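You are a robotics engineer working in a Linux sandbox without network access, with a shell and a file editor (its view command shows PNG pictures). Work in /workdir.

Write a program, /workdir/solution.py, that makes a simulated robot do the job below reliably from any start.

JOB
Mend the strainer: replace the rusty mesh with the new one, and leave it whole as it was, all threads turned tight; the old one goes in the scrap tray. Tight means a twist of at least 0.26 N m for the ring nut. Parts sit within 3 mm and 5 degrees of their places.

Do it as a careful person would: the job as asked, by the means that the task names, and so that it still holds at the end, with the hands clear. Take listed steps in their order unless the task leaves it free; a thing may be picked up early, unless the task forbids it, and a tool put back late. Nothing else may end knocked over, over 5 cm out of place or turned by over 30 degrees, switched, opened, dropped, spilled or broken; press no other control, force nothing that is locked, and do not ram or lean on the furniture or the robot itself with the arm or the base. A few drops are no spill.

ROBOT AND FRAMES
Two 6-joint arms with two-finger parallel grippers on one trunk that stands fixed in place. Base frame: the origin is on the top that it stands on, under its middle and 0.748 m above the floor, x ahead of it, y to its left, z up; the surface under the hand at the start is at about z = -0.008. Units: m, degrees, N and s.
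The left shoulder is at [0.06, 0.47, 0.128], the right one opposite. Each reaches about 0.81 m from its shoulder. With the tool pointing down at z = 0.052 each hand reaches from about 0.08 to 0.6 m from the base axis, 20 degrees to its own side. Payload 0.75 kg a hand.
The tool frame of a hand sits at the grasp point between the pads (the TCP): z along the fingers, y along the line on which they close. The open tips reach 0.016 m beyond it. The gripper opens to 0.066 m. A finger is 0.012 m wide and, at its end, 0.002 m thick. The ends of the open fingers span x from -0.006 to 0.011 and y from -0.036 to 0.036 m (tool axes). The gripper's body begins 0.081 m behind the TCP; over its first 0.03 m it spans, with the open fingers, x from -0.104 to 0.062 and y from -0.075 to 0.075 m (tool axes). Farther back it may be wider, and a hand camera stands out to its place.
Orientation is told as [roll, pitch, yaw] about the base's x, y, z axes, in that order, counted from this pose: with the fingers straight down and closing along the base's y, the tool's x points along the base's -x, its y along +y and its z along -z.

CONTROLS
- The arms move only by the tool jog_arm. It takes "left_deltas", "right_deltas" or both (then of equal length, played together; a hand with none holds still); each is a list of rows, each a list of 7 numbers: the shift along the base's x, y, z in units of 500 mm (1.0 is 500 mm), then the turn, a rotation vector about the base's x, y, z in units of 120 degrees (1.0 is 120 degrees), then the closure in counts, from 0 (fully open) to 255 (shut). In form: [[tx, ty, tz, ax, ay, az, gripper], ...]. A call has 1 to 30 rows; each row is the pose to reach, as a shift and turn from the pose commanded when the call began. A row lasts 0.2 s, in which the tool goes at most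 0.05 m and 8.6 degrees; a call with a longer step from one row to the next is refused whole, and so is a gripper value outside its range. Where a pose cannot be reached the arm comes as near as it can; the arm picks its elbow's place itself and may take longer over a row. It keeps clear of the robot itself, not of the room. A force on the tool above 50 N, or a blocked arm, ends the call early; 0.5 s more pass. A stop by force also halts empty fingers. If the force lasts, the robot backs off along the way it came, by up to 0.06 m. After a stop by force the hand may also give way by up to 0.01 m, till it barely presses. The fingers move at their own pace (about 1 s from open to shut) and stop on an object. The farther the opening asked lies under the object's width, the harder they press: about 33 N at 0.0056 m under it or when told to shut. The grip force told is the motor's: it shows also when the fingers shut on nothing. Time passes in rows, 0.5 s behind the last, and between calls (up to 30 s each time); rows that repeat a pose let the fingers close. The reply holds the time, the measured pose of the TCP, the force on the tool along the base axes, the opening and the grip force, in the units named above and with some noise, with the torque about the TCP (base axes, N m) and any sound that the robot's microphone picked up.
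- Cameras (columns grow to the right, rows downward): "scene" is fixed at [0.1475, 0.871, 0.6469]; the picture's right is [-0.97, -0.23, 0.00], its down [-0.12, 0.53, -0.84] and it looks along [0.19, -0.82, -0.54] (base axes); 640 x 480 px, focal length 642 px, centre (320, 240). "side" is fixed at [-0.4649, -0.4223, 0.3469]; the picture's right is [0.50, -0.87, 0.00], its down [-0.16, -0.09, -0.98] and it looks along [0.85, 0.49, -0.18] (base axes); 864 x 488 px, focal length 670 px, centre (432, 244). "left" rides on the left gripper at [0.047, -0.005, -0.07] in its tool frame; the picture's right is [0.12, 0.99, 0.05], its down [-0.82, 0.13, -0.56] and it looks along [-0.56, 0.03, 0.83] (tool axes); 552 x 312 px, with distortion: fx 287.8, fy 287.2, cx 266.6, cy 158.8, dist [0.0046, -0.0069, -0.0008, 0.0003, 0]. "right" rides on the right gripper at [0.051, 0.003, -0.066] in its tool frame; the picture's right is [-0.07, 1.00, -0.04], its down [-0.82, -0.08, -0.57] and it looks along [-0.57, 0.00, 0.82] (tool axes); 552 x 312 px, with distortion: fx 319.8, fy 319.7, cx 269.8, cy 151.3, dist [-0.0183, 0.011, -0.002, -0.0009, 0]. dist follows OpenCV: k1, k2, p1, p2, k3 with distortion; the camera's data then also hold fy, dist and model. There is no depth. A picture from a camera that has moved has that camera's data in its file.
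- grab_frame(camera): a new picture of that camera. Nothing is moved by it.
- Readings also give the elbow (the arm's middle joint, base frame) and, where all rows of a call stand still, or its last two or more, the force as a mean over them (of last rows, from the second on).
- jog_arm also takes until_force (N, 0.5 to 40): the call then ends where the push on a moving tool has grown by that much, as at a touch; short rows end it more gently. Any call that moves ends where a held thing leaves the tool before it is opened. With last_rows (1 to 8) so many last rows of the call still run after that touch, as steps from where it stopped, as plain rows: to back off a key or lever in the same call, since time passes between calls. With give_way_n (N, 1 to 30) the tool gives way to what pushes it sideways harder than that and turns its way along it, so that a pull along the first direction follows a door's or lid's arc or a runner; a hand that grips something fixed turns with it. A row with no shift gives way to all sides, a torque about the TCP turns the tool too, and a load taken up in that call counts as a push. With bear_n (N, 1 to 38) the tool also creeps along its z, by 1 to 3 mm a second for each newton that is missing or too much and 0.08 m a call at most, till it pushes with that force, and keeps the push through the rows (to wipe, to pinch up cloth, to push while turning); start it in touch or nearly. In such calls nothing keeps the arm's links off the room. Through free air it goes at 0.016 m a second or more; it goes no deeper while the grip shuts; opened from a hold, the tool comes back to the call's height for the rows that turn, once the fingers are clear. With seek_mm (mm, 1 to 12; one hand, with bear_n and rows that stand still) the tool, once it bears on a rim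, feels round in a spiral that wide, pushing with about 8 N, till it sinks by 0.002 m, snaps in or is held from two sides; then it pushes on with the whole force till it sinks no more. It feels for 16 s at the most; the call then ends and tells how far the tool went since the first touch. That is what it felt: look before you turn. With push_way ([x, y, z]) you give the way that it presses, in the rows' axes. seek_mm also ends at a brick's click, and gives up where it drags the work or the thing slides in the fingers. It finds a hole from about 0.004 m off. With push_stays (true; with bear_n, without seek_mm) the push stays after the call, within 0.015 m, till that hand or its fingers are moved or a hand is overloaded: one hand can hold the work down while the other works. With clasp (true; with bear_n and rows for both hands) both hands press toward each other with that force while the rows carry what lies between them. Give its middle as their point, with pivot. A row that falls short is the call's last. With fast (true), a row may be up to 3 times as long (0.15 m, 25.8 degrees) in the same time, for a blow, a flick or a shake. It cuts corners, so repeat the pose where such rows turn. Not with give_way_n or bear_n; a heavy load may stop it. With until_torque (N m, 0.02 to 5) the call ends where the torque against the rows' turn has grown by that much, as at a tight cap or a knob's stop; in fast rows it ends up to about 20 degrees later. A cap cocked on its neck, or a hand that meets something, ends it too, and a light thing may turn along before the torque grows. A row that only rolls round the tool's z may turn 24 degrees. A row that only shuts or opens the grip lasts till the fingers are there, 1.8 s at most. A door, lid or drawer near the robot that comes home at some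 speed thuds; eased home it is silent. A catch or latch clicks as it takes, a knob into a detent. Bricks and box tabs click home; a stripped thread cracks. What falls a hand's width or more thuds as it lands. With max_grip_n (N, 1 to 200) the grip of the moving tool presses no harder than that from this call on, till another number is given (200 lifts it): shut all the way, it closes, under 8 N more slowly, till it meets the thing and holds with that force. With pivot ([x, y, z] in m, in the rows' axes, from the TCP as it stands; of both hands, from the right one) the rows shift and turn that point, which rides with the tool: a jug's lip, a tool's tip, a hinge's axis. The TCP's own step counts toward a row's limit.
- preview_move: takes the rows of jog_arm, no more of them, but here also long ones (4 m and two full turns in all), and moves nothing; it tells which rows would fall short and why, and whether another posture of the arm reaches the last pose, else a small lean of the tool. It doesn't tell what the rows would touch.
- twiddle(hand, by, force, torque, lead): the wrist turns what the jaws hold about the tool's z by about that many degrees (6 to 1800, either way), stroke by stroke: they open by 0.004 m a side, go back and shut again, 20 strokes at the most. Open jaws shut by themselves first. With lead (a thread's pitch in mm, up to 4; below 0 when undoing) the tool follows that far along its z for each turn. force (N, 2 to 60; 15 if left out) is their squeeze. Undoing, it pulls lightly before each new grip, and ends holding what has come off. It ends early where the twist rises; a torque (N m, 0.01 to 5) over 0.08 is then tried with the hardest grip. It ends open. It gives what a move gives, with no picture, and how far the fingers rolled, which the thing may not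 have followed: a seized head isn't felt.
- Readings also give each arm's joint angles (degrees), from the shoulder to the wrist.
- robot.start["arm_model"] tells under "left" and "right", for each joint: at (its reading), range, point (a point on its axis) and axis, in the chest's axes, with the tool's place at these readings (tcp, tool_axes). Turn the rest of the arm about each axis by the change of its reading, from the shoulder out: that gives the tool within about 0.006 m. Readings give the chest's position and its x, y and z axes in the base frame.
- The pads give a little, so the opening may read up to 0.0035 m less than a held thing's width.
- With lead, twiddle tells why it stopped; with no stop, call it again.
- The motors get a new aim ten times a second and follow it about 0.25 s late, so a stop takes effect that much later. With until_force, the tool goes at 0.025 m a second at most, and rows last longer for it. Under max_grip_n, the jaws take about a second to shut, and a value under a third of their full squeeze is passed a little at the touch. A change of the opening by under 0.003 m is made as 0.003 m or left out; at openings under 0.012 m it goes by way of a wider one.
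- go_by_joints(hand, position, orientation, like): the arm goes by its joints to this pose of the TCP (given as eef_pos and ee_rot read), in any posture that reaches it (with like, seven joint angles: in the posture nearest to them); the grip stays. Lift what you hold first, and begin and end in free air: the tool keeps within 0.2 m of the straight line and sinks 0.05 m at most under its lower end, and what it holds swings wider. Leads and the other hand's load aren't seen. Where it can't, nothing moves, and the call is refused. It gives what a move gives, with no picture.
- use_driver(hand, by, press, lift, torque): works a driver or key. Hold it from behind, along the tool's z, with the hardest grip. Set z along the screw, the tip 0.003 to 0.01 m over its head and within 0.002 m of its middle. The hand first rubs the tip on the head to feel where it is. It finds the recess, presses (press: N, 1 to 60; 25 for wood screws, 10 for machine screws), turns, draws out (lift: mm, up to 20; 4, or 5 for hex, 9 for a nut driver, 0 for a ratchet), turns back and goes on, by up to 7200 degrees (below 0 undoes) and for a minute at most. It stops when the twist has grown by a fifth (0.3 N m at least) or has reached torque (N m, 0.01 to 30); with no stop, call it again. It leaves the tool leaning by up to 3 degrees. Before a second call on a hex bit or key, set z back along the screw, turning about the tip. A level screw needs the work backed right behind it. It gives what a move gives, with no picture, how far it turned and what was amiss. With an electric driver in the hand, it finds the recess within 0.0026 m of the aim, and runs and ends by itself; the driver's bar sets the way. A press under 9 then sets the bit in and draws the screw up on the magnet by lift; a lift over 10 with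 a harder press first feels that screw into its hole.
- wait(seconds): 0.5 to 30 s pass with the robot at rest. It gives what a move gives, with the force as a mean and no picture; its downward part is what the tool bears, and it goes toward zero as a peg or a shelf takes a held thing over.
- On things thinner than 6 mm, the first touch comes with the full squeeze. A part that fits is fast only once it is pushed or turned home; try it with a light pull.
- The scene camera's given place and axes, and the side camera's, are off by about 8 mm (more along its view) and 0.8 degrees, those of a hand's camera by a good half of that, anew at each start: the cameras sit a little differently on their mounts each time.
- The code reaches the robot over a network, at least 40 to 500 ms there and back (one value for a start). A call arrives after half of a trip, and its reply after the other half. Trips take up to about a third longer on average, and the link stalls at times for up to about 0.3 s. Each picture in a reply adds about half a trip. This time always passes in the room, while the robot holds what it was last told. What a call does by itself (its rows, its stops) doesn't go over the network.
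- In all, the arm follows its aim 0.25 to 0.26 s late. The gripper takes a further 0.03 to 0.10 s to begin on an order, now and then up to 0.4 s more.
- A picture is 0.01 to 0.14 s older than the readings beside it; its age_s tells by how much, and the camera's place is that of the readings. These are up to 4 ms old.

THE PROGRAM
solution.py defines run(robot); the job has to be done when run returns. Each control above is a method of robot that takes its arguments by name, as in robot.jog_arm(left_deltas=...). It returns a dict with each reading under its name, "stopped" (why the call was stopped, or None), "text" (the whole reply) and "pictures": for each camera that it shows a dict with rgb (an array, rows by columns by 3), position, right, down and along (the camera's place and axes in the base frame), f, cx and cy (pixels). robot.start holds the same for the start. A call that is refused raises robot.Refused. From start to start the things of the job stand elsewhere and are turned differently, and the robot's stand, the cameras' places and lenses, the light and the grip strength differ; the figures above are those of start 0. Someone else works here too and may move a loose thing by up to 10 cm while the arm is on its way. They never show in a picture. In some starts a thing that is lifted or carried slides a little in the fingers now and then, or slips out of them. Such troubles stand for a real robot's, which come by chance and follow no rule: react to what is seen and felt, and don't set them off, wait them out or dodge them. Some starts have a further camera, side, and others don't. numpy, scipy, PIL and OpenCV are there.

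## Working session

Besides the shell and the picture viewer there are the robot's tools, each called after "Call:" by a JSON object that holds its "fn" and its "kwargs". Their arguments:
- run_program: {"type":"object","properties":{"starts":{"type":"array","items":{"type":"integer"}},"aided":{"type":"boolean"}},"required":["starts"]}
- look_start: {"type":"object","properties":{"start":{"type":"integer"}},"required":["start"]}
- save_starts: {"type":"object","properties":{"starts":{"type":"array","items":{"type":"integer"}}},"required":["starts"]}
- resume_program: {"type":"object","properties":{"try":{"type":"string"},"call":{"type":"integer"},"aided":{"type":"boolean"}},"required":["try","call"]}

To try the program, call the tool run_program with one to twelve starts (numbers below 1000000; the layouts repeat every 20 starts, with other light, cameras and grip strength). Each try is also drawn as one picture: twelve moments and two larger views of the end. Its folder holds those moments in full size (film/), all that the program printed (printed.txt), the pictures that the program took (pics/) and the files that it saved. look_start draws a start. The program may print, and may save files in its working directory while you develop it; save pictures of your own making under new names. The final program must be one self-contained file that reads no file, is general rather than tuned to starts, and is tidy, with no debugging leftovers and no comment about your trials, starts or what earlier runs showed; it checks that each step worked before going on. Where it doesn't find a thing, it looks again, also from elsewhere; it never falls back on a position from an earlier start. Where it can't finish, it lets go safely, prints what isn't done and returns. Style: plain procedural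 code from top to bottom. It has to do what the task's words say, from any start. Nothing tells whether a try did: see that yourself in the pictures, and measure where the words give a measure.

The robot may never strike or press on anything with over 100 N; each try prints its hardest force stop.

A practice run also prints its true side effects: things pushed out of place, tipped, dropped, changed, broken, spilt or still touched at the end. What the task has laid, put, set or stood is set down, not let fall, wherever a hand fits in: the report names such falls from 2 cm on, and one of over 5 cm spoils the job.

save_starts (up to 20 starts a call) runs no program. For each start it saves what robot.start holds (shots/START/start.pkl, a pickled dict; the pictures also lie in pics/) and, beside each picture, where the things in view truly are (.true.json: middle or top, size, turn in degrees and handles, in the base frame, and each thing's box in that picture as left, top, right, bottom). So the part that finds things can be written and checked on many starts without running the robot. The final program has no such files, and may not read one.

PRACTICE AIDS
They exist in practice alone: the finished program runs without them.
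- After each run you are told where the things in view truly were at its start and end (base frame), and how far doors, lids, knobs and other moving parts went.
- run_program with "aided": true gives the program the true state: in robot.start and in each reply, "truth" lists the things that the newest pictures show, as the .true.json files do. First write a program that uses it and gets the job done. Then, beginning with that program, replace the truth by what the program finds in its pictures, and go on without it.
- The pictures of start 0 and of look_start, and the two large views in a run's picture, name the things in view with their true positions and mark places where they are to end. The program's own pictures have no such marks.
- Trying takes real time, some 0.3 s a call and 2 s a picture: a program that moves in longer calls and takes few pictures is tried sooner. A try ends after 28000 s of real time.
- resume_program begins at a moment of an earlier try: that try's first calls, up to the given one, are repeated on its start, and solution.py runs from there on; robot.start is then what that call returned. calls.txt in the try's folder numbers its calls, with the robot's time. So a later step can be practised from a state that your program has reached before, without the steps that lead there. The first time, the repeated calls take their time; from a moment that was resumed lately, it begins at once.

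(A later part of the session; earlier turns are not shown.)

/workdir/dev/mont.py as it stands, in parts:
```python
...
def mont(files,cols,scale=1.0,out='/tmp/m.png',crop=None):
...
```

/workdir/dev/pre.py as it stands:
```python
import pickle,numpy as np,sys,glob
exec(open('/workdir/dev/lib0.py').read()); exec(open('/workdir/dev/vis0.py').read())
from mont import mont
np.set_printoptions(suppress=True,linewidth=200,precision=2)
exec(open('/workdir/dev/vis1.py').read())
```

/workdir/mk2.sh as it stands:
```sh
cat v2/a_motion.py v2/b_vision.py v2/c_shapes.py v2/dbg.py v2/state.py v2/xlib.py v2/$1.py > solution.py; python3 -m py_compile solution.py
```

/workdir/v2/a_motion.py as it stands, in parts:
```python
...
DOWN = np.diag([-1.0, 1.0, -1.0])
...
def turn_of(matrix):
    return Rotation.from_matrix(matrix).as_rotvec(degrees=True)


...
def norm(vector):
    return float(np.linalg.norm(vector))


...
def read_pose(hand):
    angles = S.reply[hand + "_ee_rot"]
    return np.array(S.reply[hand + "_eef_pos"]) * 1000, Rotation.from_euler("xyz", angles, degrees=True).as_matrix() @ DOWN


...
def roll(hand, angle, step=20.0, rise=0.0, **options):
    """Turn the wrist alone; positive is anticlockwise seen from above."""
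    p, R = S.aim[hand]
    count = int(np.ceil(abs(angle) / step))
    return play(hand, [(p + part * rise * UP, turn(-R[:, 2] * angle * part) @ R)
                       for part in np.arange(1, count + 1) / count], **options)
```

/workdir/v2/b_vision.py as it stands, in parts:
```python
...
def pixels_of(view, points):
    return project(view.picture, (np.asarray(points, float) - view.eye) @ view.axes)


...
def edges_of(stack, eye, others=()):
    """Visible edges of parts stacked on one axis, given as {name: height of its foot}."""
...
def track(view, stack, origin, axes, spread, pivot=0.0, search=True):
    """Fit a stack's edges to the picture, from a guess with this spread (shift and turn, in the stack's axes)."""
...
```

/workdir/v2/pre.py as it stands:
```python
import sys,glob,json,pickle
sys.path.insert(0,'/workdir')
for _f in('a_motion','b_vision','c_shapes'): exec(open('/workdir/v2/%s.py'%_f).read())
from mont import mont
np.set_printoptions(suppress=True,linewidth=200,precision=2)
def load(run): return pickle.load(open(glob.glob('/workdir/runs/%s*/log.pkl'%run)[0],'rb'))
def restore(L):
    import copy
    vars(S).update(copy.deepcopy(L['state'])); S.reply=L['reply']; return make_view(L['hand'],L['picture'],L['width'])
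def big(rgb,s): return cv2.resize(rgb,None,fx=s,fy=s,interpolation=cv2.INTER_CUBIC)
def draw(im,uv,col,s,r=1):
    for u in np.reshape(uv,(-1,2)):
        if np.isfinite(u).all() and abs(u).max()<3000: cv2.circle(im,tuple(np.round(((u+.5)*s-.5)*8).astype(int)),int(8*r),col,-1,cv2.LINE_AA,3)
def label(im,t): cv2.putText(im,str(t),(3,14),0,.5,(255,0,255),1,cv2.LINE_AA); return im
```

```bash
cd /workdir; ls runs; cat runs/016*/printed.txt; cat runs/016*/calls.txt | tail -30; ls runs/016*/pics; cat mont.py; cat shots/0/pics/*scene.true.json 2>/dev/null | head -c 5000 || ls shots/0
```

```text
003_start0
004_start0
005_start0
006_start0
007_start0
008_start0
009_start0
009_start1
009_start2
010_start0
010_start1
010_start2
011_start0
011_start3
011_start4
012_start0
013_start0
014_start0
015_start0
016_start0
 t 329.8 [-68.5  11.5 217. ] [-89.8  -0.3   0.1] F [0.2, -0.8, 1.9] T [0.1, -0.03, 0.03] w 0.0136 g 32.8  
[58.9, -5.7, 0.0, 138.2, 135.7, 47.9, -56.5] [ 0.   0.2  0.   0.3  0.6 -0.4]
 t 331.0 [-67.9  10.  213.3] [-89.9  -0.   -0.2] F [-0.8, -0.1, 1.9] T [0.11, 0.0, 0.06] w 0.0136 g 33.3  
[58.9, -4.7, 0.0, 138.3, 136.3, 48.8, -57.2] [ 0.   0.   0.   0.5  0.5 -0.4]
 t 335.0 [164.6 -89.9 216.3] [89.6 -0.2  0.5] F [0.6, 0.6, 2.0] T [-0.1, -0.02, -0.04] w 0.066 g 0.1  
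[59.4, -10.9, 0.0, 147.0, 139.8, 53.2, -63.6] [ 0.3 -0.   0.3  0.6  0.5 -0.7]
 t 336.2 [167.  -89.2 214.6] [90.   0.3 -0.2] F [-0.3, 0.9, 2.4] T [-0.11, 0.0, 0.0] w 0.066 g 0.2  
[59.6, -10.3, 0.0, 147.2, 141.4, 53.8, -64.6] [ 0.5 -0.4  0.5  0.5  0.4 -0.9]
    T swirl plug [0.173, 0.035, 0.2] -63.0 82 [0.184, 0.217]
    T rusty mesh [0.173, 0.004, 0.197] -55.0 84 [0.181, 0.213]
 t 345.1 [174.5 -64.5 213.7] [89.9 -0.   0.1] F [0.5, 0.1, -3.4] T [0.08, -0.01, 0.09] w 0.066 g 0.2  
255 310.7 s jog_arm
256 310.9 s grab_frame
257 312.3 s jog_arm
258 312.6 s grab_frame
259 313.9 s jog_arm
260 315.2 s jog_arm
261 316.4 s jog_arm
262 317.5 s jog_arm
263 317.8 s grab_frame
264 319.1 s jog_arm
265 320.9 s jog_arm
266 322.9 s jog_arm
267 323.1 s grab_frame
268 325.5 s jog_arm
269 325.7 s grab_frame
270 329.8 s jog_arm
271 331.0 s jog_arm
272 335.0 s jog_arm
273 336.2 s jog_arm
274 336.5 s grab_frame
275 336.9 s grab_frame
276 337.3 s grab_frame
277 337.8 s grab_frame
278 339.1 s jog_arm
279 340.3 s jog_arm
280 341.5 s jog_arm
281 342.8 s jog_arm
282 344.0 s jog_arm
283 345.1 s jog_arm
284 345.4 s grab_frame
313_left.json
313_left.png
318_left.json
318_left.png
319_right.json
319_right.png
320_side.json
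320_side.png
321_scene.json
321_scene.png
328_right.json
328_right.png
import sys
from PIL import Image, ImageDraw
def mont(files,cols,scale=1.0,out='/tmp/m.png',crop=None):
    ims=[Image.open(f).convert('RGB') if isinstance(f,str) else Image.fromarray(f) for f in files]
    if crop: ims=[i.crop(crop) for i in ims]
    ims=[i.resize((int(i.width*scale),int(i.height*scale)),Image.LANCZOS) for i in ims]
    w=max(i.width for i in ims);h=max(i.height for i in ims)
    W=Image.new('RGB',(w*cols,h*((len(ims)+cols-1)//cols)))
    for k,i in enumerate(ims):
        if isinstance(files[k],str): ImageDraw.Draw(i).text((2,2),files[k].split('/')[-1],fill=(255,0,255))
        W.paste(i,(w*(k%cols),h*(k//cols)))
    W.save(out)
if __name__=='__main__':
    mont(sys.argv[3:],int(sys.argv[1]),float(sys.argv[2]))
{"time_s": 0.0, "things": [{"name": "new mesh", "centre": [0.179, -0.057, 0.028], "size": [0.025, 0.025, 0.055], "yaw": 170.0, "tilt": 0, "foot_top_z": [0.0, 0.055], "box": [418, 236, 435, 271]}, {"name": "swirl plug", "centre": [0.251, 0.028, 0.104], "size": [0.029, 0.029, 0.022], "yaw": -91.0, "tilt": 0, "foot_top_z": [0.093, 0.115], "box": [371, 229, 389, 243]}, {"name": "strainer bowl", "centre": [0.251, 0.028, 0.098], "size": [0.047, 0.047, 0.095], "yaw": -91.0, "tilt": 0, "foot_top_z": [0.05, 0.145], "box": [367, 225, 393, 264]}, {"name": "ring nut", "centre": [0.251, 0.028, 0.057], "size": [0.057, 0.057, 0.019], "yaw": -91.0, "tilt": 0, "foot_top_z": [0.047, 0.066], "box": [361, 249, 396, 277]}, {"name": "drain knob", "centre": [0.251, 0.028, 0.142], "size": [0.048, 0.048, 0.016], "yaw": -91.0, "tilt": 0, "foot_top_z": [0.134, 0.15], "box": [366, 205, 397, 229]}, {"name": "rusty mesh", "centre": [0.251, 0.028, 0.074], "size": [0.025, 0.025, 0.055], "yaw": -91.0, "tilt":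 0, "foot_top_z": [0.046, 0.101], "box": [371, 241, 388, 264]}, {"name": "scrap", "top": [0.351, -0.157, 0.004], "size": [0.104, 0.094], "yaw": 83.0}, {"name": "strainer head", "centre": [0.251, 0.028, 0.03], "size": [0.132, 0.08, 0.06], "yaw": -91.0, "tilt": 0, "foot_top_z": [0.0, 0.06], "box": [347, 255, 405, 313]}, {"name": "strainer board", "centre": [0.312, 0.033, -0.004], "size": [0.5, 0.3, 0.008], "yaw": -95.0, "tilt": 0, "foot_top_z": [-0.008, 0.0], "box": [189, 203, 453, 421]}, {"name": "scrap tray", "centre": [0.351, -0.157, 0.011], "size": [0.11, 0.1, 0.022], "yaw": 83.0, "tilt": 0, "foot_top_z": [0.0, 0.022], "box": [308, 200, 371, 243]}, {"name": "teal t-shirt", "centre": [0.581, -0.168, 0.024], "corners": [[0.487, -0.114, -0.006], [0.642, -0.273, -0.004], [0.676, -0.228, -0.004], [0.545, -0.046, 0.001]], "top_z": 0.104, "own_corners": [[0.66, -0.171, -0.006], [0.587, -0.172, -0.006], [0.541, -0.065, -0.007], [0.628, -0.249, -0.007]], "lies_open": 0.2, "neck": [0.499, -0.137, -0.003], "box": [188, 157, 272, 245]}, {"name": "strainer leaflet", "centre": [0.627, 0.222, 0.125], "size": [0.42, 0.193, 0.265], "yaw": -100.0, "tilt": 0, "foot_top_z": [-0.008, 0.258], "box": [0, 119, 236, 458]}]}
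```

View /workdir/start0/pics/000_scene.png

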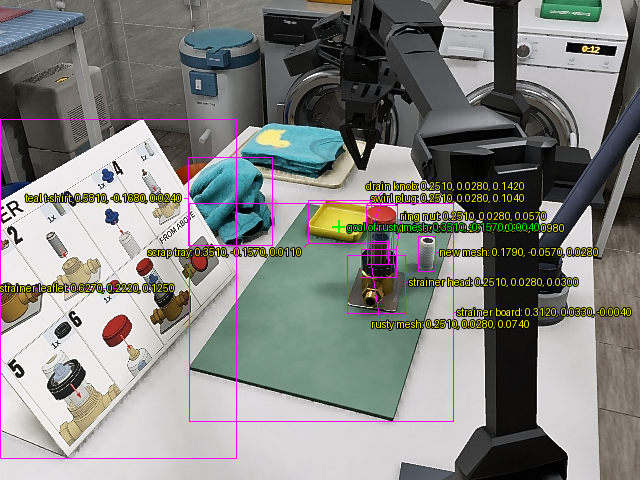

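View /workdir/start0/pics/000_side.png

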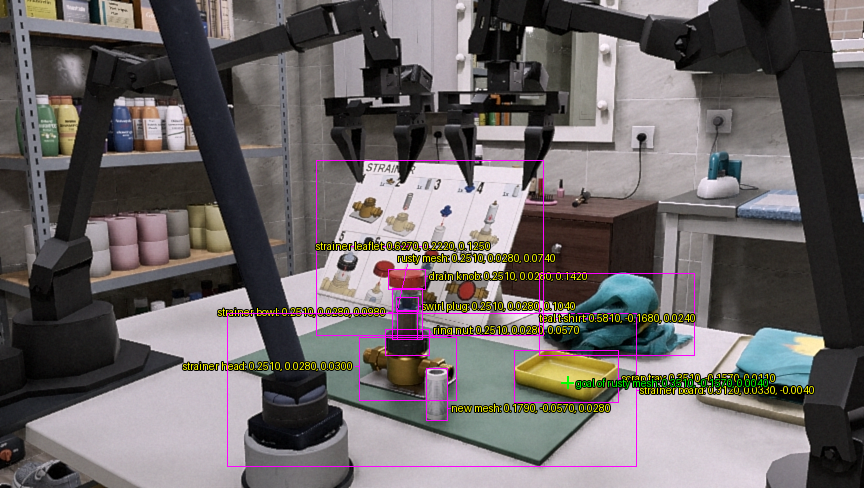

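```bash
cd /workdir; for r in 003 004 005 006 007 008; do echo == $r; ls runs/${r}_start0 | tr '\n' ' '; head -c 1500 runs/${r}_start0/printed.txt; done; echo; echo == 012; head -c 5000 runs/012_start0/printed.txt
```

```text
== 003
calls.txt film film.png log.pkl pics printed.txt solution.py dict_keys(['stopped', 'text', 't', 'left_eef_pos', 'left_ee_rot', 'left_contact_force', 'left_ft_torque', 'left_width', 'left_gripper_force', 'left_joint angles', 'left_elbow', 'right_eef_pos', 'right_ee_rot', 'right_contact_force', 'right_ft_torque', 'right_width', 'right_gripper_force', 'right_joint angles', 'right_elbow', 'chest position', 'chest axes', 'truth', 'pictures', 'arm_model'])
[{'name': 'new mesh', 'centre': [0.179, -0.057, 0.028], 'size': [0.025, 0.025, 0.055], 'yaw': 170.0, 'tilt': 0, 'foot_top_z': [0.0, 0.055]}, {'name': 'swirl plug', 'centre': [0.251, 0.028, 0.104], 'size': [0.029, 0.029, 0.022], 'yaw': -91.0, 'tilt': 0, 'foot_top_z': [0.093, 0.115]}, {'name': 'strainer bowl', 'centre': [0.251, 0.028, 0.098], 'size': [0.047, 0.047, 0.095], 'yaw': -91.0, 'tilt': 0, 'foot_top_z': [0.05, 0.145]}, {'name': 'ring nut', 'centre': [0.251, 0.028, 0.057], 'size': [0.057, 0.057, 0.019], 'yaw': -91.0, 'tilt': 0, 'foot_top_z': [0.047, 0.066]}, {'name': 'drain knob', 'centre': [0.251, 0.028, 0.142], 'size': [0.048, 0.048, 0.016], 'yaw': -91.0, 'tilt': 0, 'foot_top_z': [0.134, 0.15]}, {'name': 'rusty mesh', 'centre': [0.251, 0.028, 0.074], 'size': [0.025, 0.025, 0.055], 'yaw': -91.0, 'tilt': 0, 'foot_top_z': [0.046, 0.101]}, {'name': 'scrap', 'top': [0.351, -0.157, 0.004], 'size': [0.104, 0.094], 'yaw': 83.0}, {'name': 'strainer head', 'centre': [0.251, 0.028, 0.03], 'size': [0.132, 0.08, 0.06], 'yaw': -91.0, 'tilt': 0, 'foot_top_z': [0.0, 0.06]}, {'name': 'strainer board== 004
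D.pkl calls.txt film film.png log.pkl pics printed.txt solution.py g0 t 9.0 left p [0.2703, 0.1805, 0.0798] r [-0.8, 9.5, 0.1] F [-0.3, -0.7, 1.8] T [0.1, 0.07, -0.01] w 0.066 g 0.2 cmd-p [-0.3 -2.5 -9.8] stop None
g60 t 10.9 left p [0.2701, 0.1807, 0.0789] r [-0.9, 9.5, 0.1] F [1.0, -0.6, 1.7] T [0.11, 0.06, -0.06] w 0.0499 g 0.1 cmd-p [-0.1 -2.7 -8.9] stop None
g128 t 12.9 left p [0.2701, 0.181, 0.0783] r [-0.8, 9.5, 0.2] F [-0.8, 0.2, 0.8] T [-0.08, -0.06, 0.04] w 0.0329 g 0.0 cmd-p [-0.1 -3.  -8.3] stop None
g200 t 15.0 left p [0.2706, 0.1814, 0.0782] r [-0.9, 9.6, 0.2] F [1.3, -1.0, 1.2] T [0.08, 0.03, 0.01] w 0.0139 g 0.0 cmd-p [-0.6 -3.4 -8.2] stop None
g255 t 17.1 left p [0.2704, 0.1813, 0.0782] r [-0.9, 9.6, 0.2] F [0.5, -0.4, 0.4] T [0.07, 0.05, -0.03] w 0.0 g 26.4 cmd-p [-0.4 -3.3 -8.2] stop None
g0 t 19.6 left p [0.2704, 0.1817, 0.0773] r [-0.9, 9.6, 0.1] F [1.1, -0.6, 1.0] T [0.06, 0.04, -0.01] w 0.066 g 0.0 cmd-p [-0.4 -3.7 -7.3] stop None
g0 t 21.4 right p [0.2506, -0.3029, 0.1012] r [0.8, 14.4, -0.2] F [0.0, 0.8, 2.3] T [-0.09, 0.07, 0.02] w 0.066 g 0.1 cmd-p [ -0.6   2.9 -11.2] stop None
g60 t 23.5 right p [0.2504, -0.3029, 0.1007] r [1.1, 14.5, 0.0] F [0.0, 0.1, 2.0] T [0.01, 0.09, -0.04] w 0.0499 g 0.1 cmd-p [ -0.4   2.9 -10.7] stop None
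g128 t 25.4 right p [0.2504, -0.3029, 0.1007] r [1.1, 14.5, 0.0] F [-0.6, 1.1, 1.2] T [-0.02, 0.01, 0.01] w 0.0329 g 0.0 cmd-p [ -0.4   2.9 -10.7] stop None
g200 t 27.4 right p [0.2504, -0.3029, 0.1007] r [1.1, 14.5, 0.0] F [0.5, 0.5, 1.7] T [0.04, 0.0, 0.0] w 0.0139 g 0.0 cmd-p [ -0.4   2== 005
calls.txt film film.png log.pkl pics printed.txt solution.py goto 1 [-40.5   0.4 193.4] [-0.5  0.4 -1.6] [ 0.1  0.  -0.2] [-0.3, 0.1, 0.5] 
locate  [ -6.  -12.1   1.7] [-2.89 -2.44 -1.06] 0.41 209
goto 5 [  0.3  -0.7 183.7] [ 0.3 -0.7 -1.3] [ 0.3 -0.2 -0.1] [0.4, -0.3, -0.4] 
locate  [ -5.3 -11.2   4.1] [-3.26 -2.4  -1.34] 0.29 152
goto 1 [  0.4   0.2 180.2] [0.4 0.2 0.2] [ 0.  -0.2  0. ] [1.7, -3.8, 1.8] 
goto 3 [ -0.5   0.3 151.4] [-0.5  0.3  1.4] [-0.2  0.   0.1] [-1.6, 3.5, -2.2] 
goto 3 [  0.7  -0.4 119. ] [ 0.7 -0.4 -1. ] [ 0.1 -0.   0.2] [0.6, -1.4, 1.1] 
goto 1 [-0.5 -0.1 95.6] [-0.5 -0.1  0.6] [ 0.2 -0.   0.2] [0.6, -1.8, 2.8] 
goto 1 [-0.2 -1.  80.6] [-0.2 -1.   0.6] [ 0.1 -0.1 -0.1] [0.7, -0.3, 5.4] 
goto 3 [-0.3 -1.5 80.3] [-0.3 -1.5  7.3] [-1.  -0.4  0.1] [0.8, -3.2, 25.8] 
grip [-0.4  1.2 81. ] [-0.2 -0.3  0.3] F [-1.5, 2.5, 28.7] T [0.23, 0.18, -0.01] w 0.0558 g 32.9 
   >> left joints allow a turn about the tool's z of: [240.0, -100.0]
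tw [-3.   4.5 90.7] [  2.1   3.2 -25.2] F [1.1, -2.1, 1.7] T [0.07, 0.14, -0.03] w 0.0378 g 32.8 the grip shut on nothing
   >> fingers rolled: -90.0
   >> strokes: 2
   >> stopped: the grip shut on nothing
  T strainer bowl [0.248, 0.031, 0.098] -94.0 1 [0.05, 0.146]
  T ring nut [0.249, 0.033, 0.057] -2.0 0 [0.048, 0.067]
  T drain knob [0.248, 0.031, 0.142] -96.0 1 [0.133, 0.151]
  T strainer head [0.249, 0.033, 0.03] -90.0 0 [0.0, 0.06]
tw [-8.7  1.1 92.6] [ -1.4   3.7 -86.5] F [0.9, -3.7, 0.5] T [0.02, 0.07, -0.01] w 0.0573 g 0.1 
   >> fingers rolled: -180.0
   >> strokes: 5
  T str== 006
calls.txt film film.png log.pkl pics printed.txt solution.py goto 1 [-41.    0.2 192. ] [-1.   0.2 -3. ] [0.3 0.  0.2] [-1.2, 2.5, -1.4] 
locate  [ -5.9 -12.2   1.6] [-2.89 -2.44 -1.09] 0.32 210
goto 1 [  0.3  -1.4 179.7] [ 0.3 -1.4 -0.3] [-0.   0.3  0. ] [-3.2, 5.2, -1.6] 
locate  [ -5.2 -10.8   2.6] [-3.17 -2.51 -1.2 ] 0.36 150
goto 1 [ -0.   -0.3 150.8] [-0.  -0.3 -1.2] [ 0.1 -0.3 -0.1] [1.2, -0.7, 2.0] 
locate  [ -6.3 -12.    2.3] [-2.65 -3.3   0.26] 0.53 104
goto 4 [  0.2  -0.  150.3] [ 0.2 -0.  -1.7] [0.3 0.3 0.1] [-1.4, 2.3, -1.2] 
locate  [ -6.2 -11.5   1.8] [-2.56 -3.4   1.02] 0.4 102
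goto 3 [  0.4  -0.8 152.1] [ 0.4 -0.8  0.1] [-0.1 -0.2 -0.2] [2.3, -4.0, 0.4] 
locate  [ -5.8 -11.6   2.3] [-2.49 -3.36  1.45] 0.39 102
goto 1 [  0.4  -0.9 153.8] [ 0.4 -0.9  1.8] [-0.3 -0.3  0.2] [3.7, -5.2, 1.7] 
grip [ 1.000e-01 -1.000e+00  1.539e+02] [-0.3 -0.3  0.1] F [1.7, -4.9, 1.0] T [0.04, 0.03, 0.0] w 0.0468 g 33.2 
   >> left joints allow a turn about the tool's z of: [230.0, -110.0]
pull3.0 [-1.000e-01 -6.000e-01  1.539e+02] [-0.2 -0.2  0.1] F [-0.1, -1.6, -0.8] T [-0.14, -0.07, -0.02] w 0.0468 g 32.4 
   >> left joints allow a turn about the tool's z of: [230.0, -110.0]
pull6.0 [ -0.5   0.4 154.4] [0.2 0.  0.1] F [-0.6, 2.1, -11.0] T [-0.33, -0.14, 0.03] w 0.0468 g 33.0 
   >> left joints allow a turn about the tool's z of: [230.0, -110.0]
pull9.0 [ -0.7   0.3 158. ] [0.2 0.  0.1] F [-0.5, 0.7, -2.6] T [-0.09, -0.06, 0.02] w 0.0468 g 32.7 
   >> left joints allow a turn about the tool's z of: [230.0, -110.0]
   >> heard: pop
pull12.0== 007
calls.txt film film.png log.pkl pics printed.txt solution.py pull 1.5 153.2 -0.1  | pull 3.0 153.3 -3.5  | pull 4.5 153.3 -5.1  | pull 6.0 153.3 -5.3  | pull 7.5 153.4 -7.8  | pull 9.0 153.5 -7.9  | pull 10.5 153.8 -9.6  | pull 12.0 156.5 -1.4 pop |  [  0.7  -0.5 156.5] [1.2 0.6 1.2] F [-1.3, 4.8, -1.4] T [0.05, 0.06, -0.01] w 0.0468 g 32.6 
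   >> heard: pop
low [103.2 168.   20.7] [-0.5 -0.2 -0. ] F [-0.8, 2.3, 7.1] T [-0.02, 0.24, -0.05] w 0.0468 g 32.9 
  T drain knob [0.357, 0.198, 0.008] -93.0 0 [0.0, 0.016]
low [-0.2 -1.  64.1] [-1.2 -0.5  0.6] F [0.4, -1.3, 6.5] T [0.0, -0.08, 0.02] w 0.0657 g 0.0 
 [ 0.7 -1.8 62.9] [-1.2 -0.5 -0.1] F [0.4, -1.3, 6.5] T [0.0, -0.08, 0.02] w 0.0657 g 0.0 
grip [ 0.3 -1.  73.6] [-0.4 -0.4  0. ] F [1.9, -4.2, 0.0] T [0.15, 0.06, 0.0] w 0.0366 g 33.2 
tw [ 7.  10.8 82.9] [-1.1  0.6 60.9] F [-0.6, 3.8, -0.9] T [-0.12, -0.02, -0.03] w 0.066 g 0.0 
   >> fingers rolled: -180.0
   >> strokes: 4
  T ring nut [0.256, 0.047, 0.057] 12.0 0 [0.048, 0.067]
  T strainer head [0.256, 0.047, 0.03] -52.0 0 [0.0, 0.06]
tw [ 9.1 14.7 85.8] [-1.  -0.3 60.4] F [-0.5, 1.4, -0.4] T [-0.11, -0.07, 0.03] w 0.0564 g 0.0 
   >> fingers rolled: -180.0
   >> strokes: 3
  T ring nut [0.255, 0.047, 0.058] 80.0 0 [0.048, 0.067]
  T strainer head [0.255, 0.047, 0.03] -52.0 0 [0.0, 0.06]
tw [ 8.2 16.9 86. ] [-0.1 -0.8 58.6] F [-2.1, 3.5, -0.9] T [-0.08, -0.03, 0.05] w 0.0592 g 0.0 
   >> fingers rolled: -180.0
   >> strokes: 2
  T ring nut [0.255, 0.048, 0.058] 163.0 0 [0.049, 0.068]
  T strainer head [0.255, 0.048, 0.03] -52.0 0== 008
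calls.txt film film.png log.pkl moves.pkl pics printed.txt solution.py locate first [ -7.1 -12.2   0.2] [-2.84 -3.03 -1.24] 0.75 420
 [ -0.6   1.9 172. ] [ 0.3 -0.1 -0.3] F [-1.4, 3.3, -2.7] T [-0.12, -0.02, 0.0] w 0.0468 g 32.3 
   >> heard: pop
low [101.8 168.2  19.7] [ 0.2 -0.1 -0.2] F [-4.0, 3.8, 7.3] T [-0.08, 0.15, -0.09] w 0.0456 g 29.1 
locate noknob [ -5.1 -14.1   0.7] [-2.04 -3.01 -1.06] 0.64 305
low [ 0.3 -2.9 67.5] [-0.4 -0.2  0.1] F [-0.1, -1.8, 5.2] T [0.08, -0.02, -0.04] w 0.0657 g 0.1 
locate touch [ -5.6 -13.1  -0.4] [-2.62 -3.23 -1.84] 0.62 188
 [-0.1 -2.9 67.6] [-0.5 -0.3  0. ] F [-0.1, -1.8, 5.2] T [0.08, -0.02, -0.04] w 0.0657 g 0.1 
 [-0.9  0.9 66.9] [0.4 0.1 0.1] F [-3.0, -3.5, 2.9] T [0.23, -0.38, 0.03] w 0.0657 g 0.1 
locate roll [ -5.  -14.2  -0.2] [-2.47 -2.74 -1.05] 0.57 121
 [ 4.8  1.4 74.7] [ -2.    0.6 -87.8] F [-4.1, 3.3, -0.7] T [-0.08, -0.07, 0.06] w 0.066 g 1.0 
locate roll [ -4.5 -14.7  -0.7] [-2.13 -2.58 -0.56] 0.69 209
 [ 8.4  3.5 76.2] [  -2.5   -1.3 -177.2] F [-2.5, 4.3, -0.1] T [-0.06, 0.0, 0.01] w 0.0657 g 0.1 
grip [ 8.2  3.1 76. ] [  -2.5   -1.1 -177.8] F [-1.5, 1.6, 0.2] T [0.05, 0.05, 0.09] w 0.053 g 32.4 
r [ 8.2  3.4 76.2] [  -2.7   -1.  -173.8] F [-1.8, 6.2, 0.9] T [-0.56, -0.1, -0.03] w 0.0527 g 33.0 
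r [ 8.2  3.9 76.2] [  -2.9   -0.9 -168.8] F [-2.0, 8.9, 4.7] T [-0.41, -0.09, -0.11] w 0.0527 g 32.9 
r [ 8.1  4.1 76.3] [  -3.    -0.6 -163.9] F [-3.1, 8.4, 2.7] T [-0.34, -0.05, -0.12] w 0.0527 g 32.3 
r [ 7.7  4.2 76.3] [  -3.2   -0.5 -158.6] F [-3.4, 8.0, 1.6] T [-0.29, -0.12, -0.13] w 0.0527 g 
== 012
0.7183462532299741 [ 2.2 -3.9 -0. ] {'left': array([259.4,  41.6,  -1.3])}
   servo  175 [ 3.3  2.2 -1.3] 0.69 248 [ 1.7 -3.8  0. ]
   servo  175 [-0.   0.7 -2. ] 0.65 273 [ 1.8 -3.8  0. ]
   servo  152 [-0.  -0.4  0.2] 0.65 290 [ 1.9 -3.8  0. ]
 t 12.4 [  0.4  -0.2 150.4] [ 0.2 -0.4 -0.2] F [-0.2, 1.0, -0.2] T [-0.11, -0.03, 0.01] w 0.0468 g 33.1  
  pull 19.4/150.2/0.3 22.0/150.6/-0.6 22.3/153.3/-1.8pop 22.5/156.1/-2.9 23.4/158.2/-3.3
pulled t 19.4 [  0.6   1.  158.2] [ 0.7 -0.5 -0.3] F [-1.1, 0.8, -3.3] T [-0.11, 0.0, 0.01] w 0.0468 g 32.7  
  lower 1.6/31.1/1.3 1.0/29.2/1.7 0.8/26.9/0.8 0.2/25.0/0.9 0.2/22.5/1.4 0.8/19.4/1.9 -0.8/18.5/6.0 -3.3/18.5/8.1
low t 36.5 [103.5 168.5  18.5] [-0.9 -1.   0.4] F [-0.7, 0.1, 8.1] T [0.26, 0.17, 0.05] w 0.0468 g 32.7  
KNOB [360.6 208.4  17.1]
   servo  120 [ 1.4  0.1 -4.2] 0.61 325 [ 2.  -4.2  0. ]
   servo  120 [ 0.6  1.1 -1.2] 0.64 331 [ 2.1 -4.3  0. ]
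   servo  77 [-0.2 -1.2 -2.2] 0.65 195 [ 2.  -3.8  0. ]
   servo  77 [ 0.1 -0.   0.8] 0.61 218 [ 2.1 -3.8  0. ]
 t 73.7 [ 0.7  1.9 77.2] [  -0.2   -0.1 -169.6] F [-0.8, 3.5, -1.4] T [-0.01, -0.05, 0.0] w 0.0657 g 0.1  
grip t 75.6 [ 0.4  1.7 77.2] [  -0.1   -0.3 -169.8] F [-2.0, 3.1, -0.7] T [0.13, -0.08, 0.03] w 0.0546 g 33.0  
 t 79.2 [-0.5  0.4 78. ] [-0.2 -0.3 99.3] F [-2.3, 4.4, -0.1] T [-0.03, -0.2, -0.06] w 0.0542 g 32.4  
    T ring nut [0.25, 0.032, 0.058] 177.0 0 [0.049, 0.068]
    T strainer head [0.25, 0.032, 0.03] -91.0 0 [0.0, 0.061]
grip t 86.5 [ 1.6  2.2 77.9] [  -0.3   -0.2 -169.7] F [-0.6, 3.3, 1.9] T [-0.33, 0.02, 0.0] w 0.0542 g 33.3  
 t 90.1 [-0.1 -2.2 79.4] [-0.3  0.5 98.9] F [-2.1, -0.9, 0.8] T [-0.15, -0.58, -0.05] w 0.0542 g 32.8  
    T ring nut [0.25, 0.03, 0.06] 86.0 0 [0.05, 0.07]
    T strainer head [0.25, 0.03, 0.031] -88.0 0 [0.0, 0.061]
grip t 96.8 [ 1.5  1.  78.7] [   0.1   -0.1 -170. ] F [-1.4, 2.1, 0.1] T [-0.16, 0.0, 0.01] w 0.0542 g 32.5  
 t 100.4 [-0.4 -0.5 79.4] [-0.2  0.2 98.9] F [-2.0, -0.1, 0.0] T [-0.16, -0.28, -0.06] w 0.0542 g 32.9  
    T ring nut [0.25, 0.032, 0.061] -6.0 0 [0.052, 0.071]
    T strainer head [0.25, 0.032, 0.03] -89.0 0 [0.0, 0.06]
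grip t 108.3 [ 1.6  1.8 79.7] [  -0.    -0.2 -169.9] F [-0.1, 1.5, 0.8] T [0.04, -0.07, 0.0] w 0.0542 g 33.2  
 t 111.9 [ 0.4 -0.  80.6] [-0.3  0.  99.2] F [-2.1, 3.0, 0.4] T [-0.17, -0.24, -0.03] w 0.0542 g 33.1  
    T ring nut [0.251, 0.032, 0.063] -97.0 0 [0.053, 0.072]
    T strainer head [0.251, 0.032, 0.03] -89.0 0 [0.0, 0.06]
grip t 119.1 [ 1.   1.5 79. ] [  -0.1   -0.2 -169.8] F [-0.3, 1.4, -0.4] T [-0.14, -0.17, -0.01] w 0.0542 g 32.7  
 t 122.7 [ 1.   0.4 79.4] [-0.2  0.  99.5] F [-0.5, -0.2, -0.5] T [-0.02, 0.03, 0.0] w 0.0542 g 32.4  
    T ring nut [0.252, 0.032, 0.063] 173.0 1 [0.053, 0.073]
    T strainer head [0.251, 0.031, 0.03] -89.0 0 [0.0, 0.06]
    T strainer bowl [0.252, 0.031, 0.098] -89.0 0 [0.05, 0.145]
    T ring nut [0.251, 0.031, 0.063] 173.0 0 [0.053, 0.072]
    T strainer head [0.251, 0.031, 0.03] -89.0 0 [0.0, 0.06]
 t 126.5 [ 2.2 -0.1 79.2] [-0.1 -0.5  0.4] F [1.0, -1.4, -0.3] T [0.0, -0.01, -0.01] w 0.066 g 0.1  
   servo  120 [-1.3 -1.   1.7] 0.69 258 [ 2.  -3.9  0. ]
   servo  120 [-0.5  0.5  0.2] 0.65 256 [ 2. -4.  0.]
bowl t 135.9 [ -0.1   0.4 119.8] [ 0.  -0.4  0. ] F [0.4, -0.6, 0.2] T [-0.07, 0.04, -0.01] w 0.0381 g 32.7  
  pull 17.0/121.9/-3.6 18.9/123.0/-2.9 19.6/125.3/-4.0 20.3/127.6/-2.9 22.2/128.7/-3.1 23.1/130.8/-4.5 22.8/134.1/-3.5 21.7/138.2/-3.0
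pulled t 147.0 [  1.1   0.5 138.2] [ 0.8 -0.3  0. ] F [-0.1, 0.5, -3.0] T [-0.11, -0.02, -0.03] w 0.0381 g 32.4  
    T swirl plug [0.252, 0.031, 0.104] -89.0 0 [0.093, 0.116]
    T strainer bowl [0.253, 0.032, 0.116] -89.0 1 [0.068, 0.164]
    T ring nut [0.252, 0.031, 0.075] 177.0 1 [0.065, 0.085]
    T rusty mesh [0.252, 0.031, 0.074] -89.0 0 [0.046, 0.102]
    T strainer head [0.251, 0.031, 0.03] -89.0 0 [0.0, 0.06]
 t 149.6 [  0.2   1.7 157.8] [ 0.5 -0.1  0. ] F [0.3, 1.0, -3.9] T [-0.1, -0.08, 0.0] w 0.0381 g 32.5  
    T swirl plug [0.251, 0.031, 0.104] -89.0 0 [0.093, 0.115]
    T strainer bowl [0.252, 0.033, 0.137] -89.0 0 [0.089, 0.185]
    T ring nut [0.251, 0.032, 0.095] 177.0 0 [0.085, 0.105]
    T rusty mesh [0.251, 0.031, 0.074] -89.0 0 [0.046, 0.101]
    T strainer head [0.251, 0.031, 0.03] -89.0 0 [0.0, 0.06]
 t 153.0 [  0.1  -1.1 207.2] [-0.2  0.   0.2] F [-2.3, 6.0, -4.2] T [-0.08, -0.04, 0.03] w 0.0381 g 32.8  
    T swirl plug [0.251, 0.031, 0.104] -89.0 0 [0.093, 0.115]
    T strainer bowl [0.252, 0.03, 0.185] -88.0 1 [0.137, 0.233]
    T ring nut [0.251, 0.029, 0.144] 178.0 1 [0.134, 0.154]
    T rusty mesh [0.251, 0.031, 0.074] -89.0 0 [0.046, 0.101]
    T strainer head [0.251, 0.031, 0.03] -89.0 0 [0.0, 0.06]
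  lower 2.4/74.9/1.4 2.2/72.6/0.4 2.2/70.1/4.0 -0.3/70.1/10.5
low t 165.1 [ 10.  173.9  70.1] [-0.2 -0.5  0.1] F [-0.2, 0.4, 10.5] T [0.36, 0.17, 0.05] w 0.0381 g 32.7  
BOWL [267.5 216.9  70. ]
    T swirl plug [0.251, 0.031, 0.104] -89.0 0 [0.093, 0.115]
    T strainer bowl [0.264, 0.206, 0.048] -89.
```

```bash
cd /workdir; rm -f /tmp/m.png; python3 mont.py 2 1.4 runs/016_start0/pics/318_left.png runs/016_start0/pics/319_right.png runs/016_start0/pics/328_right.png runs/016_start0/pics/320_side.png
```

```text
(no output)
```

View /tmp/m.png

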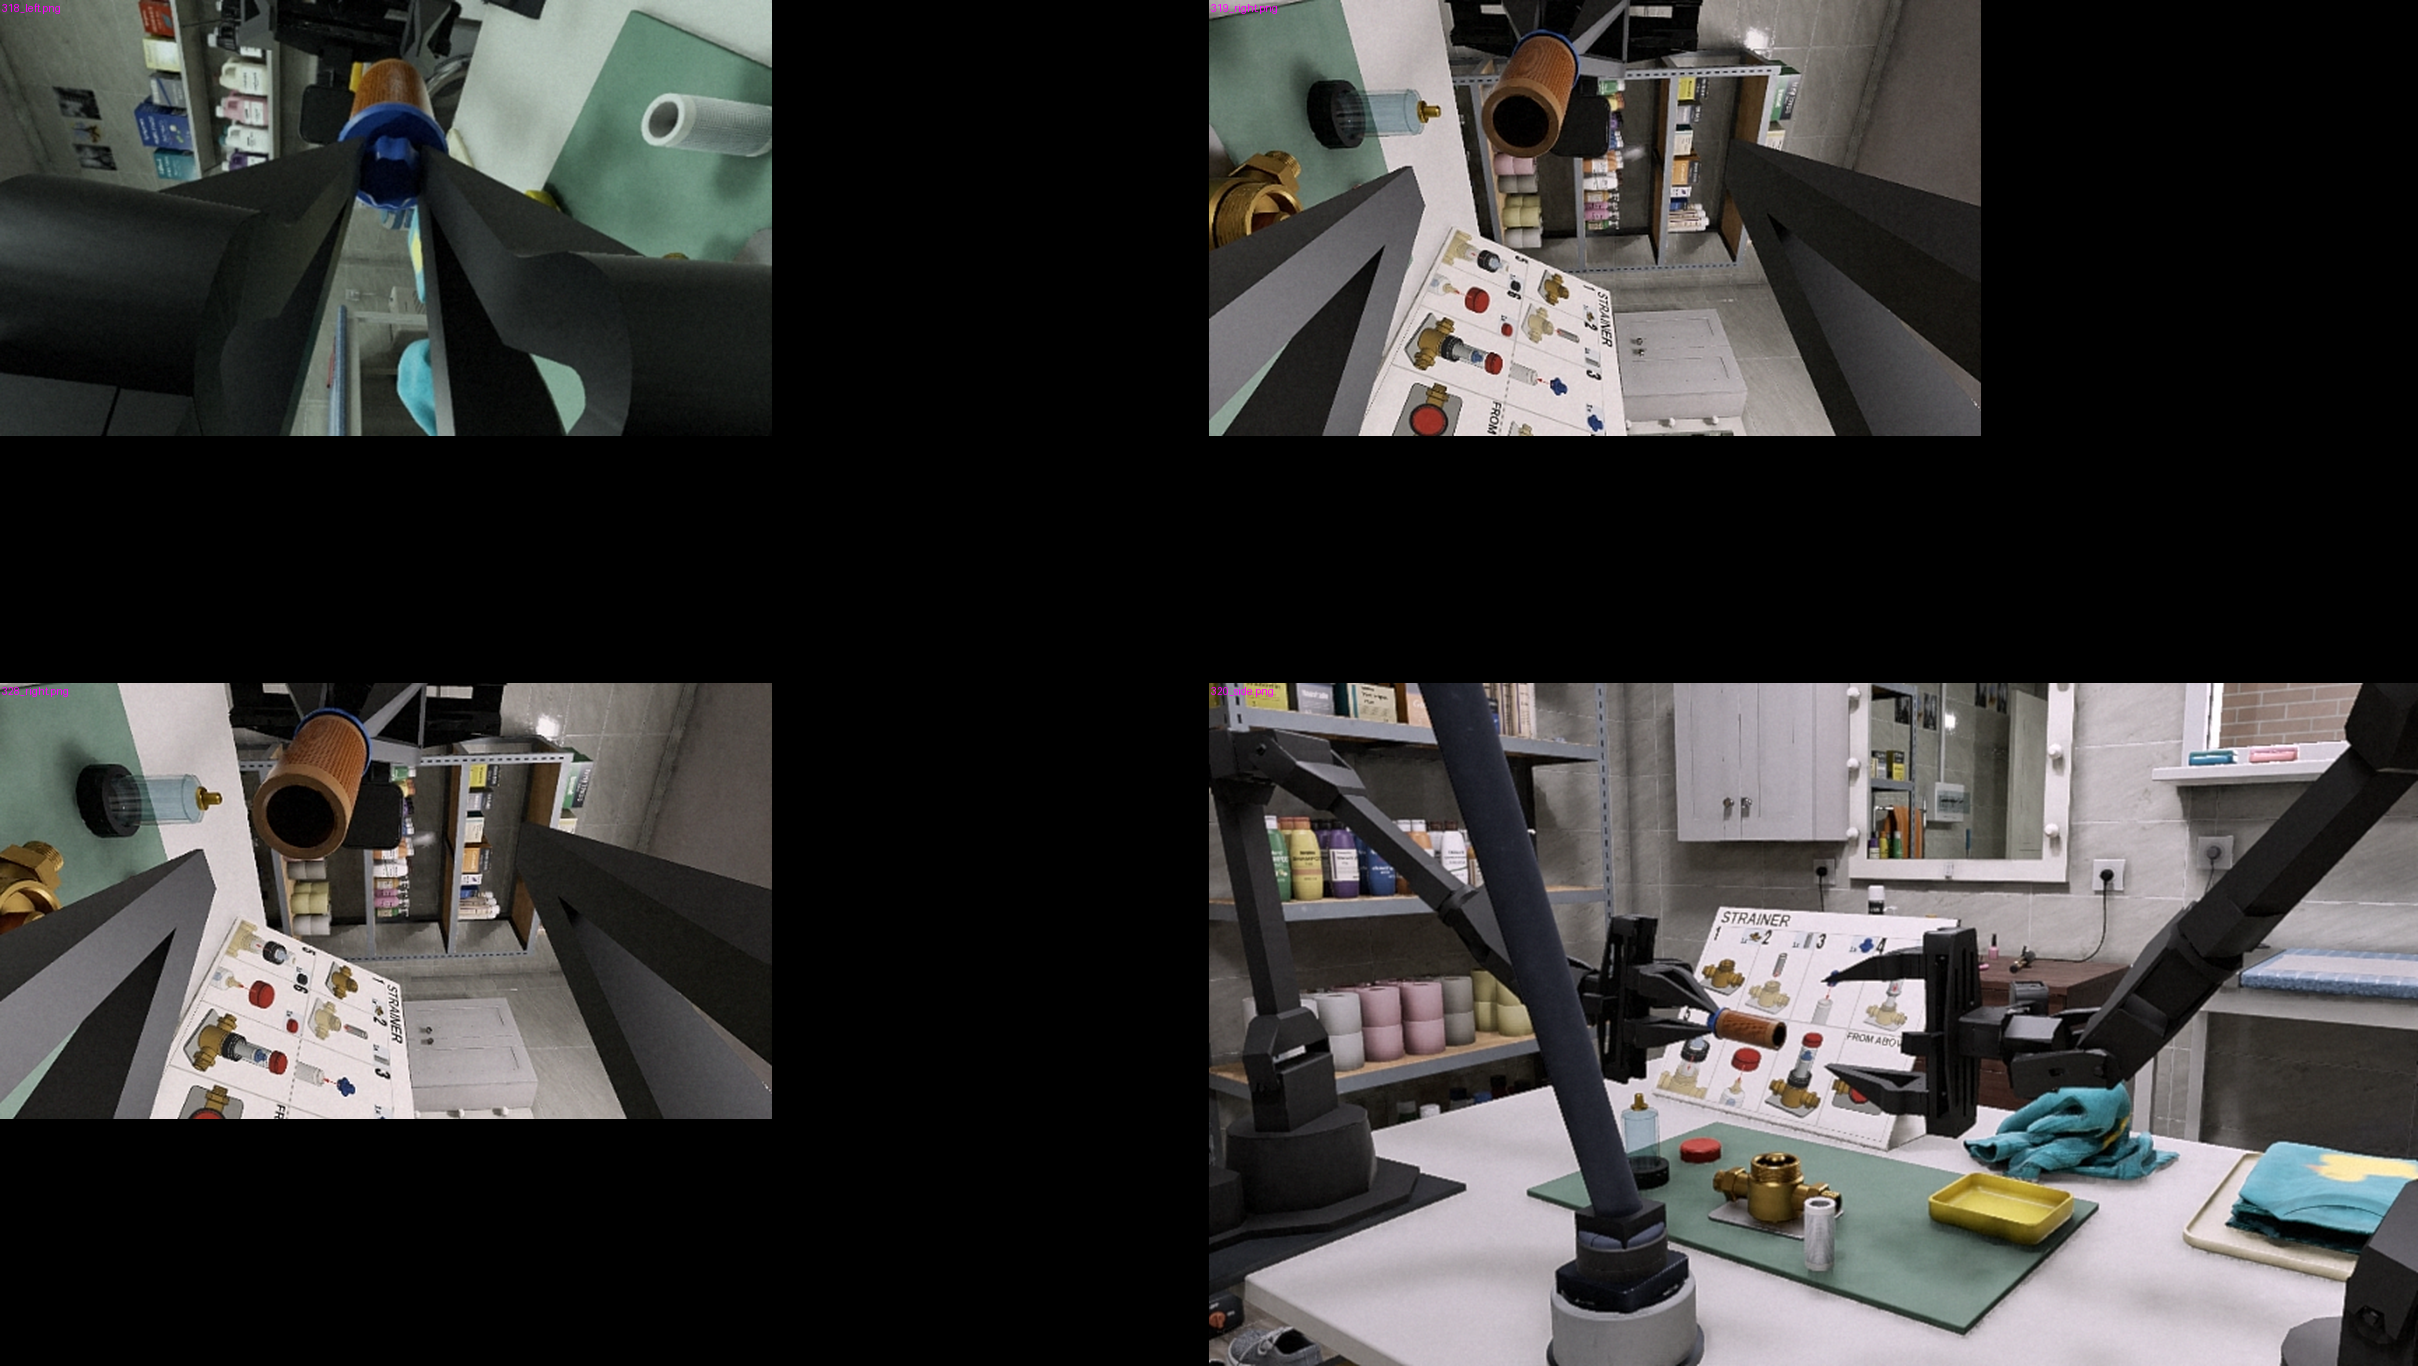

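```bash
cd /workdir; cat > v2/b2_scan.py <<'EOF'


def edge_maps(view):
    """How much of an edge each pixel is, for eight directions of the edge's normal."""
    gx, gy = [cv2.Sobel(view.image, cv2.CV_32F, *order, scale=1 / 8) for order in ((1, 0), (0, 1))]
    angles = np.arange(8) * np.pi / 8
    slopes = np.array([np.linalg.norm(gx * np.cos(a) + gy * np.sin(a), axis=2) for a in angles], np.float32)
    merit = slopes / (slopes + 8)
    merit -= np.roll(merit, 4, axis=0)
    return np.array([cv2.GaussianBlur(layer, (0, 0), 1.0) * ~view.hidden for layer in merit])


def lookup(image, pixels, layers=None):
    height, width = image.shape[-2:]
    u, v = np.round(pixels[..., 0]).astype(int), np.round(pixels[..., 1]).astype(int)
    inside = (u >= 0) & (u < width) & (v >= 0) & (v < height)
    u, v = np.clip(u, 0, width - 1), np.clip(v, 0, height - 1)
    return (image[v, u] if layers is None else image[layers, v, u]) * inside


def scan(view, stack, origin, axes, reach, plane=None, tile=24.0):
    """Score places of a stack on a grid round a guess; gives (score, origin) from the best down."""
    plane = axes[:, :2] if plane is None else plane
    maps, results = edge_maps(view), []
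    count = int(np.ceil(reach / tile - 0.5))
    for shift in tile * (np.argwhere(np.ones((2 * count + 1,) * 2)) - count):
        p = origin + plane @ shift
        distance = (p - view.eye) @ view.axes[:, 2]
        if norm(shift) > reach + tile / 2 or distance < 40:
            continue
        points, tangents = edges_of(stack, (view.eye - p) @ axes)
        points, tangents = points @ axes.T + p, tangents @ axes.T
        pixels = pixels_of(view, points)
        if lookup(~view.hidden, pixels).mean() < 0.25:
            continue
        along = pixels_of(view, points + 0.05 * tangents) - pixels
        layers = np.round(np.arctan2(along[:, 0], -along[:, 1]) * 8 / np.pi).astype(int) % 8
        side = int(np.clip(tile * view.picture["f"] / distance / 1.5, 4, 40))
        steps = tile * ((np.argwhere(np.ones((side, side))) + 0.5) / side - 0.5)
        J = np.array([pixels_of(view, points + way * tile / 2) - pixels_of(view, points - way * tile / 2) for way in plane.T]) / tile
        score = lookup(maps, pixels + np.tensordot(steps, J, 1), layers).mean(1)
        results.append((float(score.max()), p + plane @ steps[score.argmax()]))
    return sorted(results, key=lambda result: -result[0])
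EOF
sed -i "s/('a_motion','b_vision','c_shapes')/('a_motion','b_vision','b2_scan','c_shapes')/" v2/pre.py; sed -i 's#v2/b_vision.py#v2/b_vision.py v2/b2_scan.py#' mk2.sh
cat > /tmp/t.py <<'EOF'
exec(open('/workdir/v2/pre.py').read())
import time
L=load('016'); print([(l['hand'],l['tag']) for l in L])
ims=[]
for l in L[-2:]:
    v=restore(l); pl,Rl=read_pose('left')
    o=pl+75*Rl[:,2]; A=Rl@DOWN
    t=time.time(); c=scan(v,{'mesh':0},o,A,40); print(time.time()-t,[(round(s,2),p-o) for s,p in c[:4]])
    f=track(v,{'mesh':0},c[0][1],A,(2,2,8,5,5,.01),pivot=0); print(f.origin-o,turn_of(f.axes@A.T),f.match,f.count, v.tool.T@(f.origin-v.tcp))
    f=track(v,{'mesh':0,'plug':47},f.origin,f.axes,(1,1,4,3,3,.01),pivot=0); print(f.origin-o,turn_of(f.axes@A.T),f.match,f.count, v.tool.T@(f.origin-v.tcp))
    im=big(v.picture['rgb'],2); pts,_=edges_of({'mesh':0,'plug':47},(v.eye-f.origin)@f.axes); draw(im,pixels_of(v,pts@f.axes.T+f.origin),(0,255,0),2); ims.append(im[:400,200:800])
mont(ims,2)
EOF
rm -f /tmp/m.png; python3 /tmp/t.py
```

```text
[('left', 'hand'), ('right', 'hand'), ('right', 'hand')]
0.0663754940032959 [(0.27, array([-16.15,   0.64,  -9.54])), (0.25, array([-14.28,   0.8 , -12.29])), (0.16, array([-12.25,   0.8 , -12.52])), (0.14, array([-12.12,   0.62,  -9.58]))]
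[-16.3   -5.19 -11.06] [ 4.26 -0.12  1.7 ] 0.6582278481012658 79 [ -5.86 -16.49  64.54]
[-16.56  -5.54 -10.77] [ 2.59 -0.05  0.81] 0.6764705882352942 102 [ -5.61 -16.21  64.19]
0.06254029273986816 [(0.27, array([-16.36,   0.62,  -9.09])), (0.22, array([-14.11,   0.79, -12.2 ])), (0.15, array([-12.28,   0.75, -11.7 ])), (0.14, array([-11.57,   0.64,  -9.89]))]
[-16.26   1.02  -9.75] [ 3.05 -0.12  1.77] 0.5512820512820513 78 [  1.93 -15.37  45.55]
[-16.13  -5.6  -10.59] [ 2.7  -0.07  1.11] 0.6039603960396039 101 [  1.81 -16.21  38.93]
```

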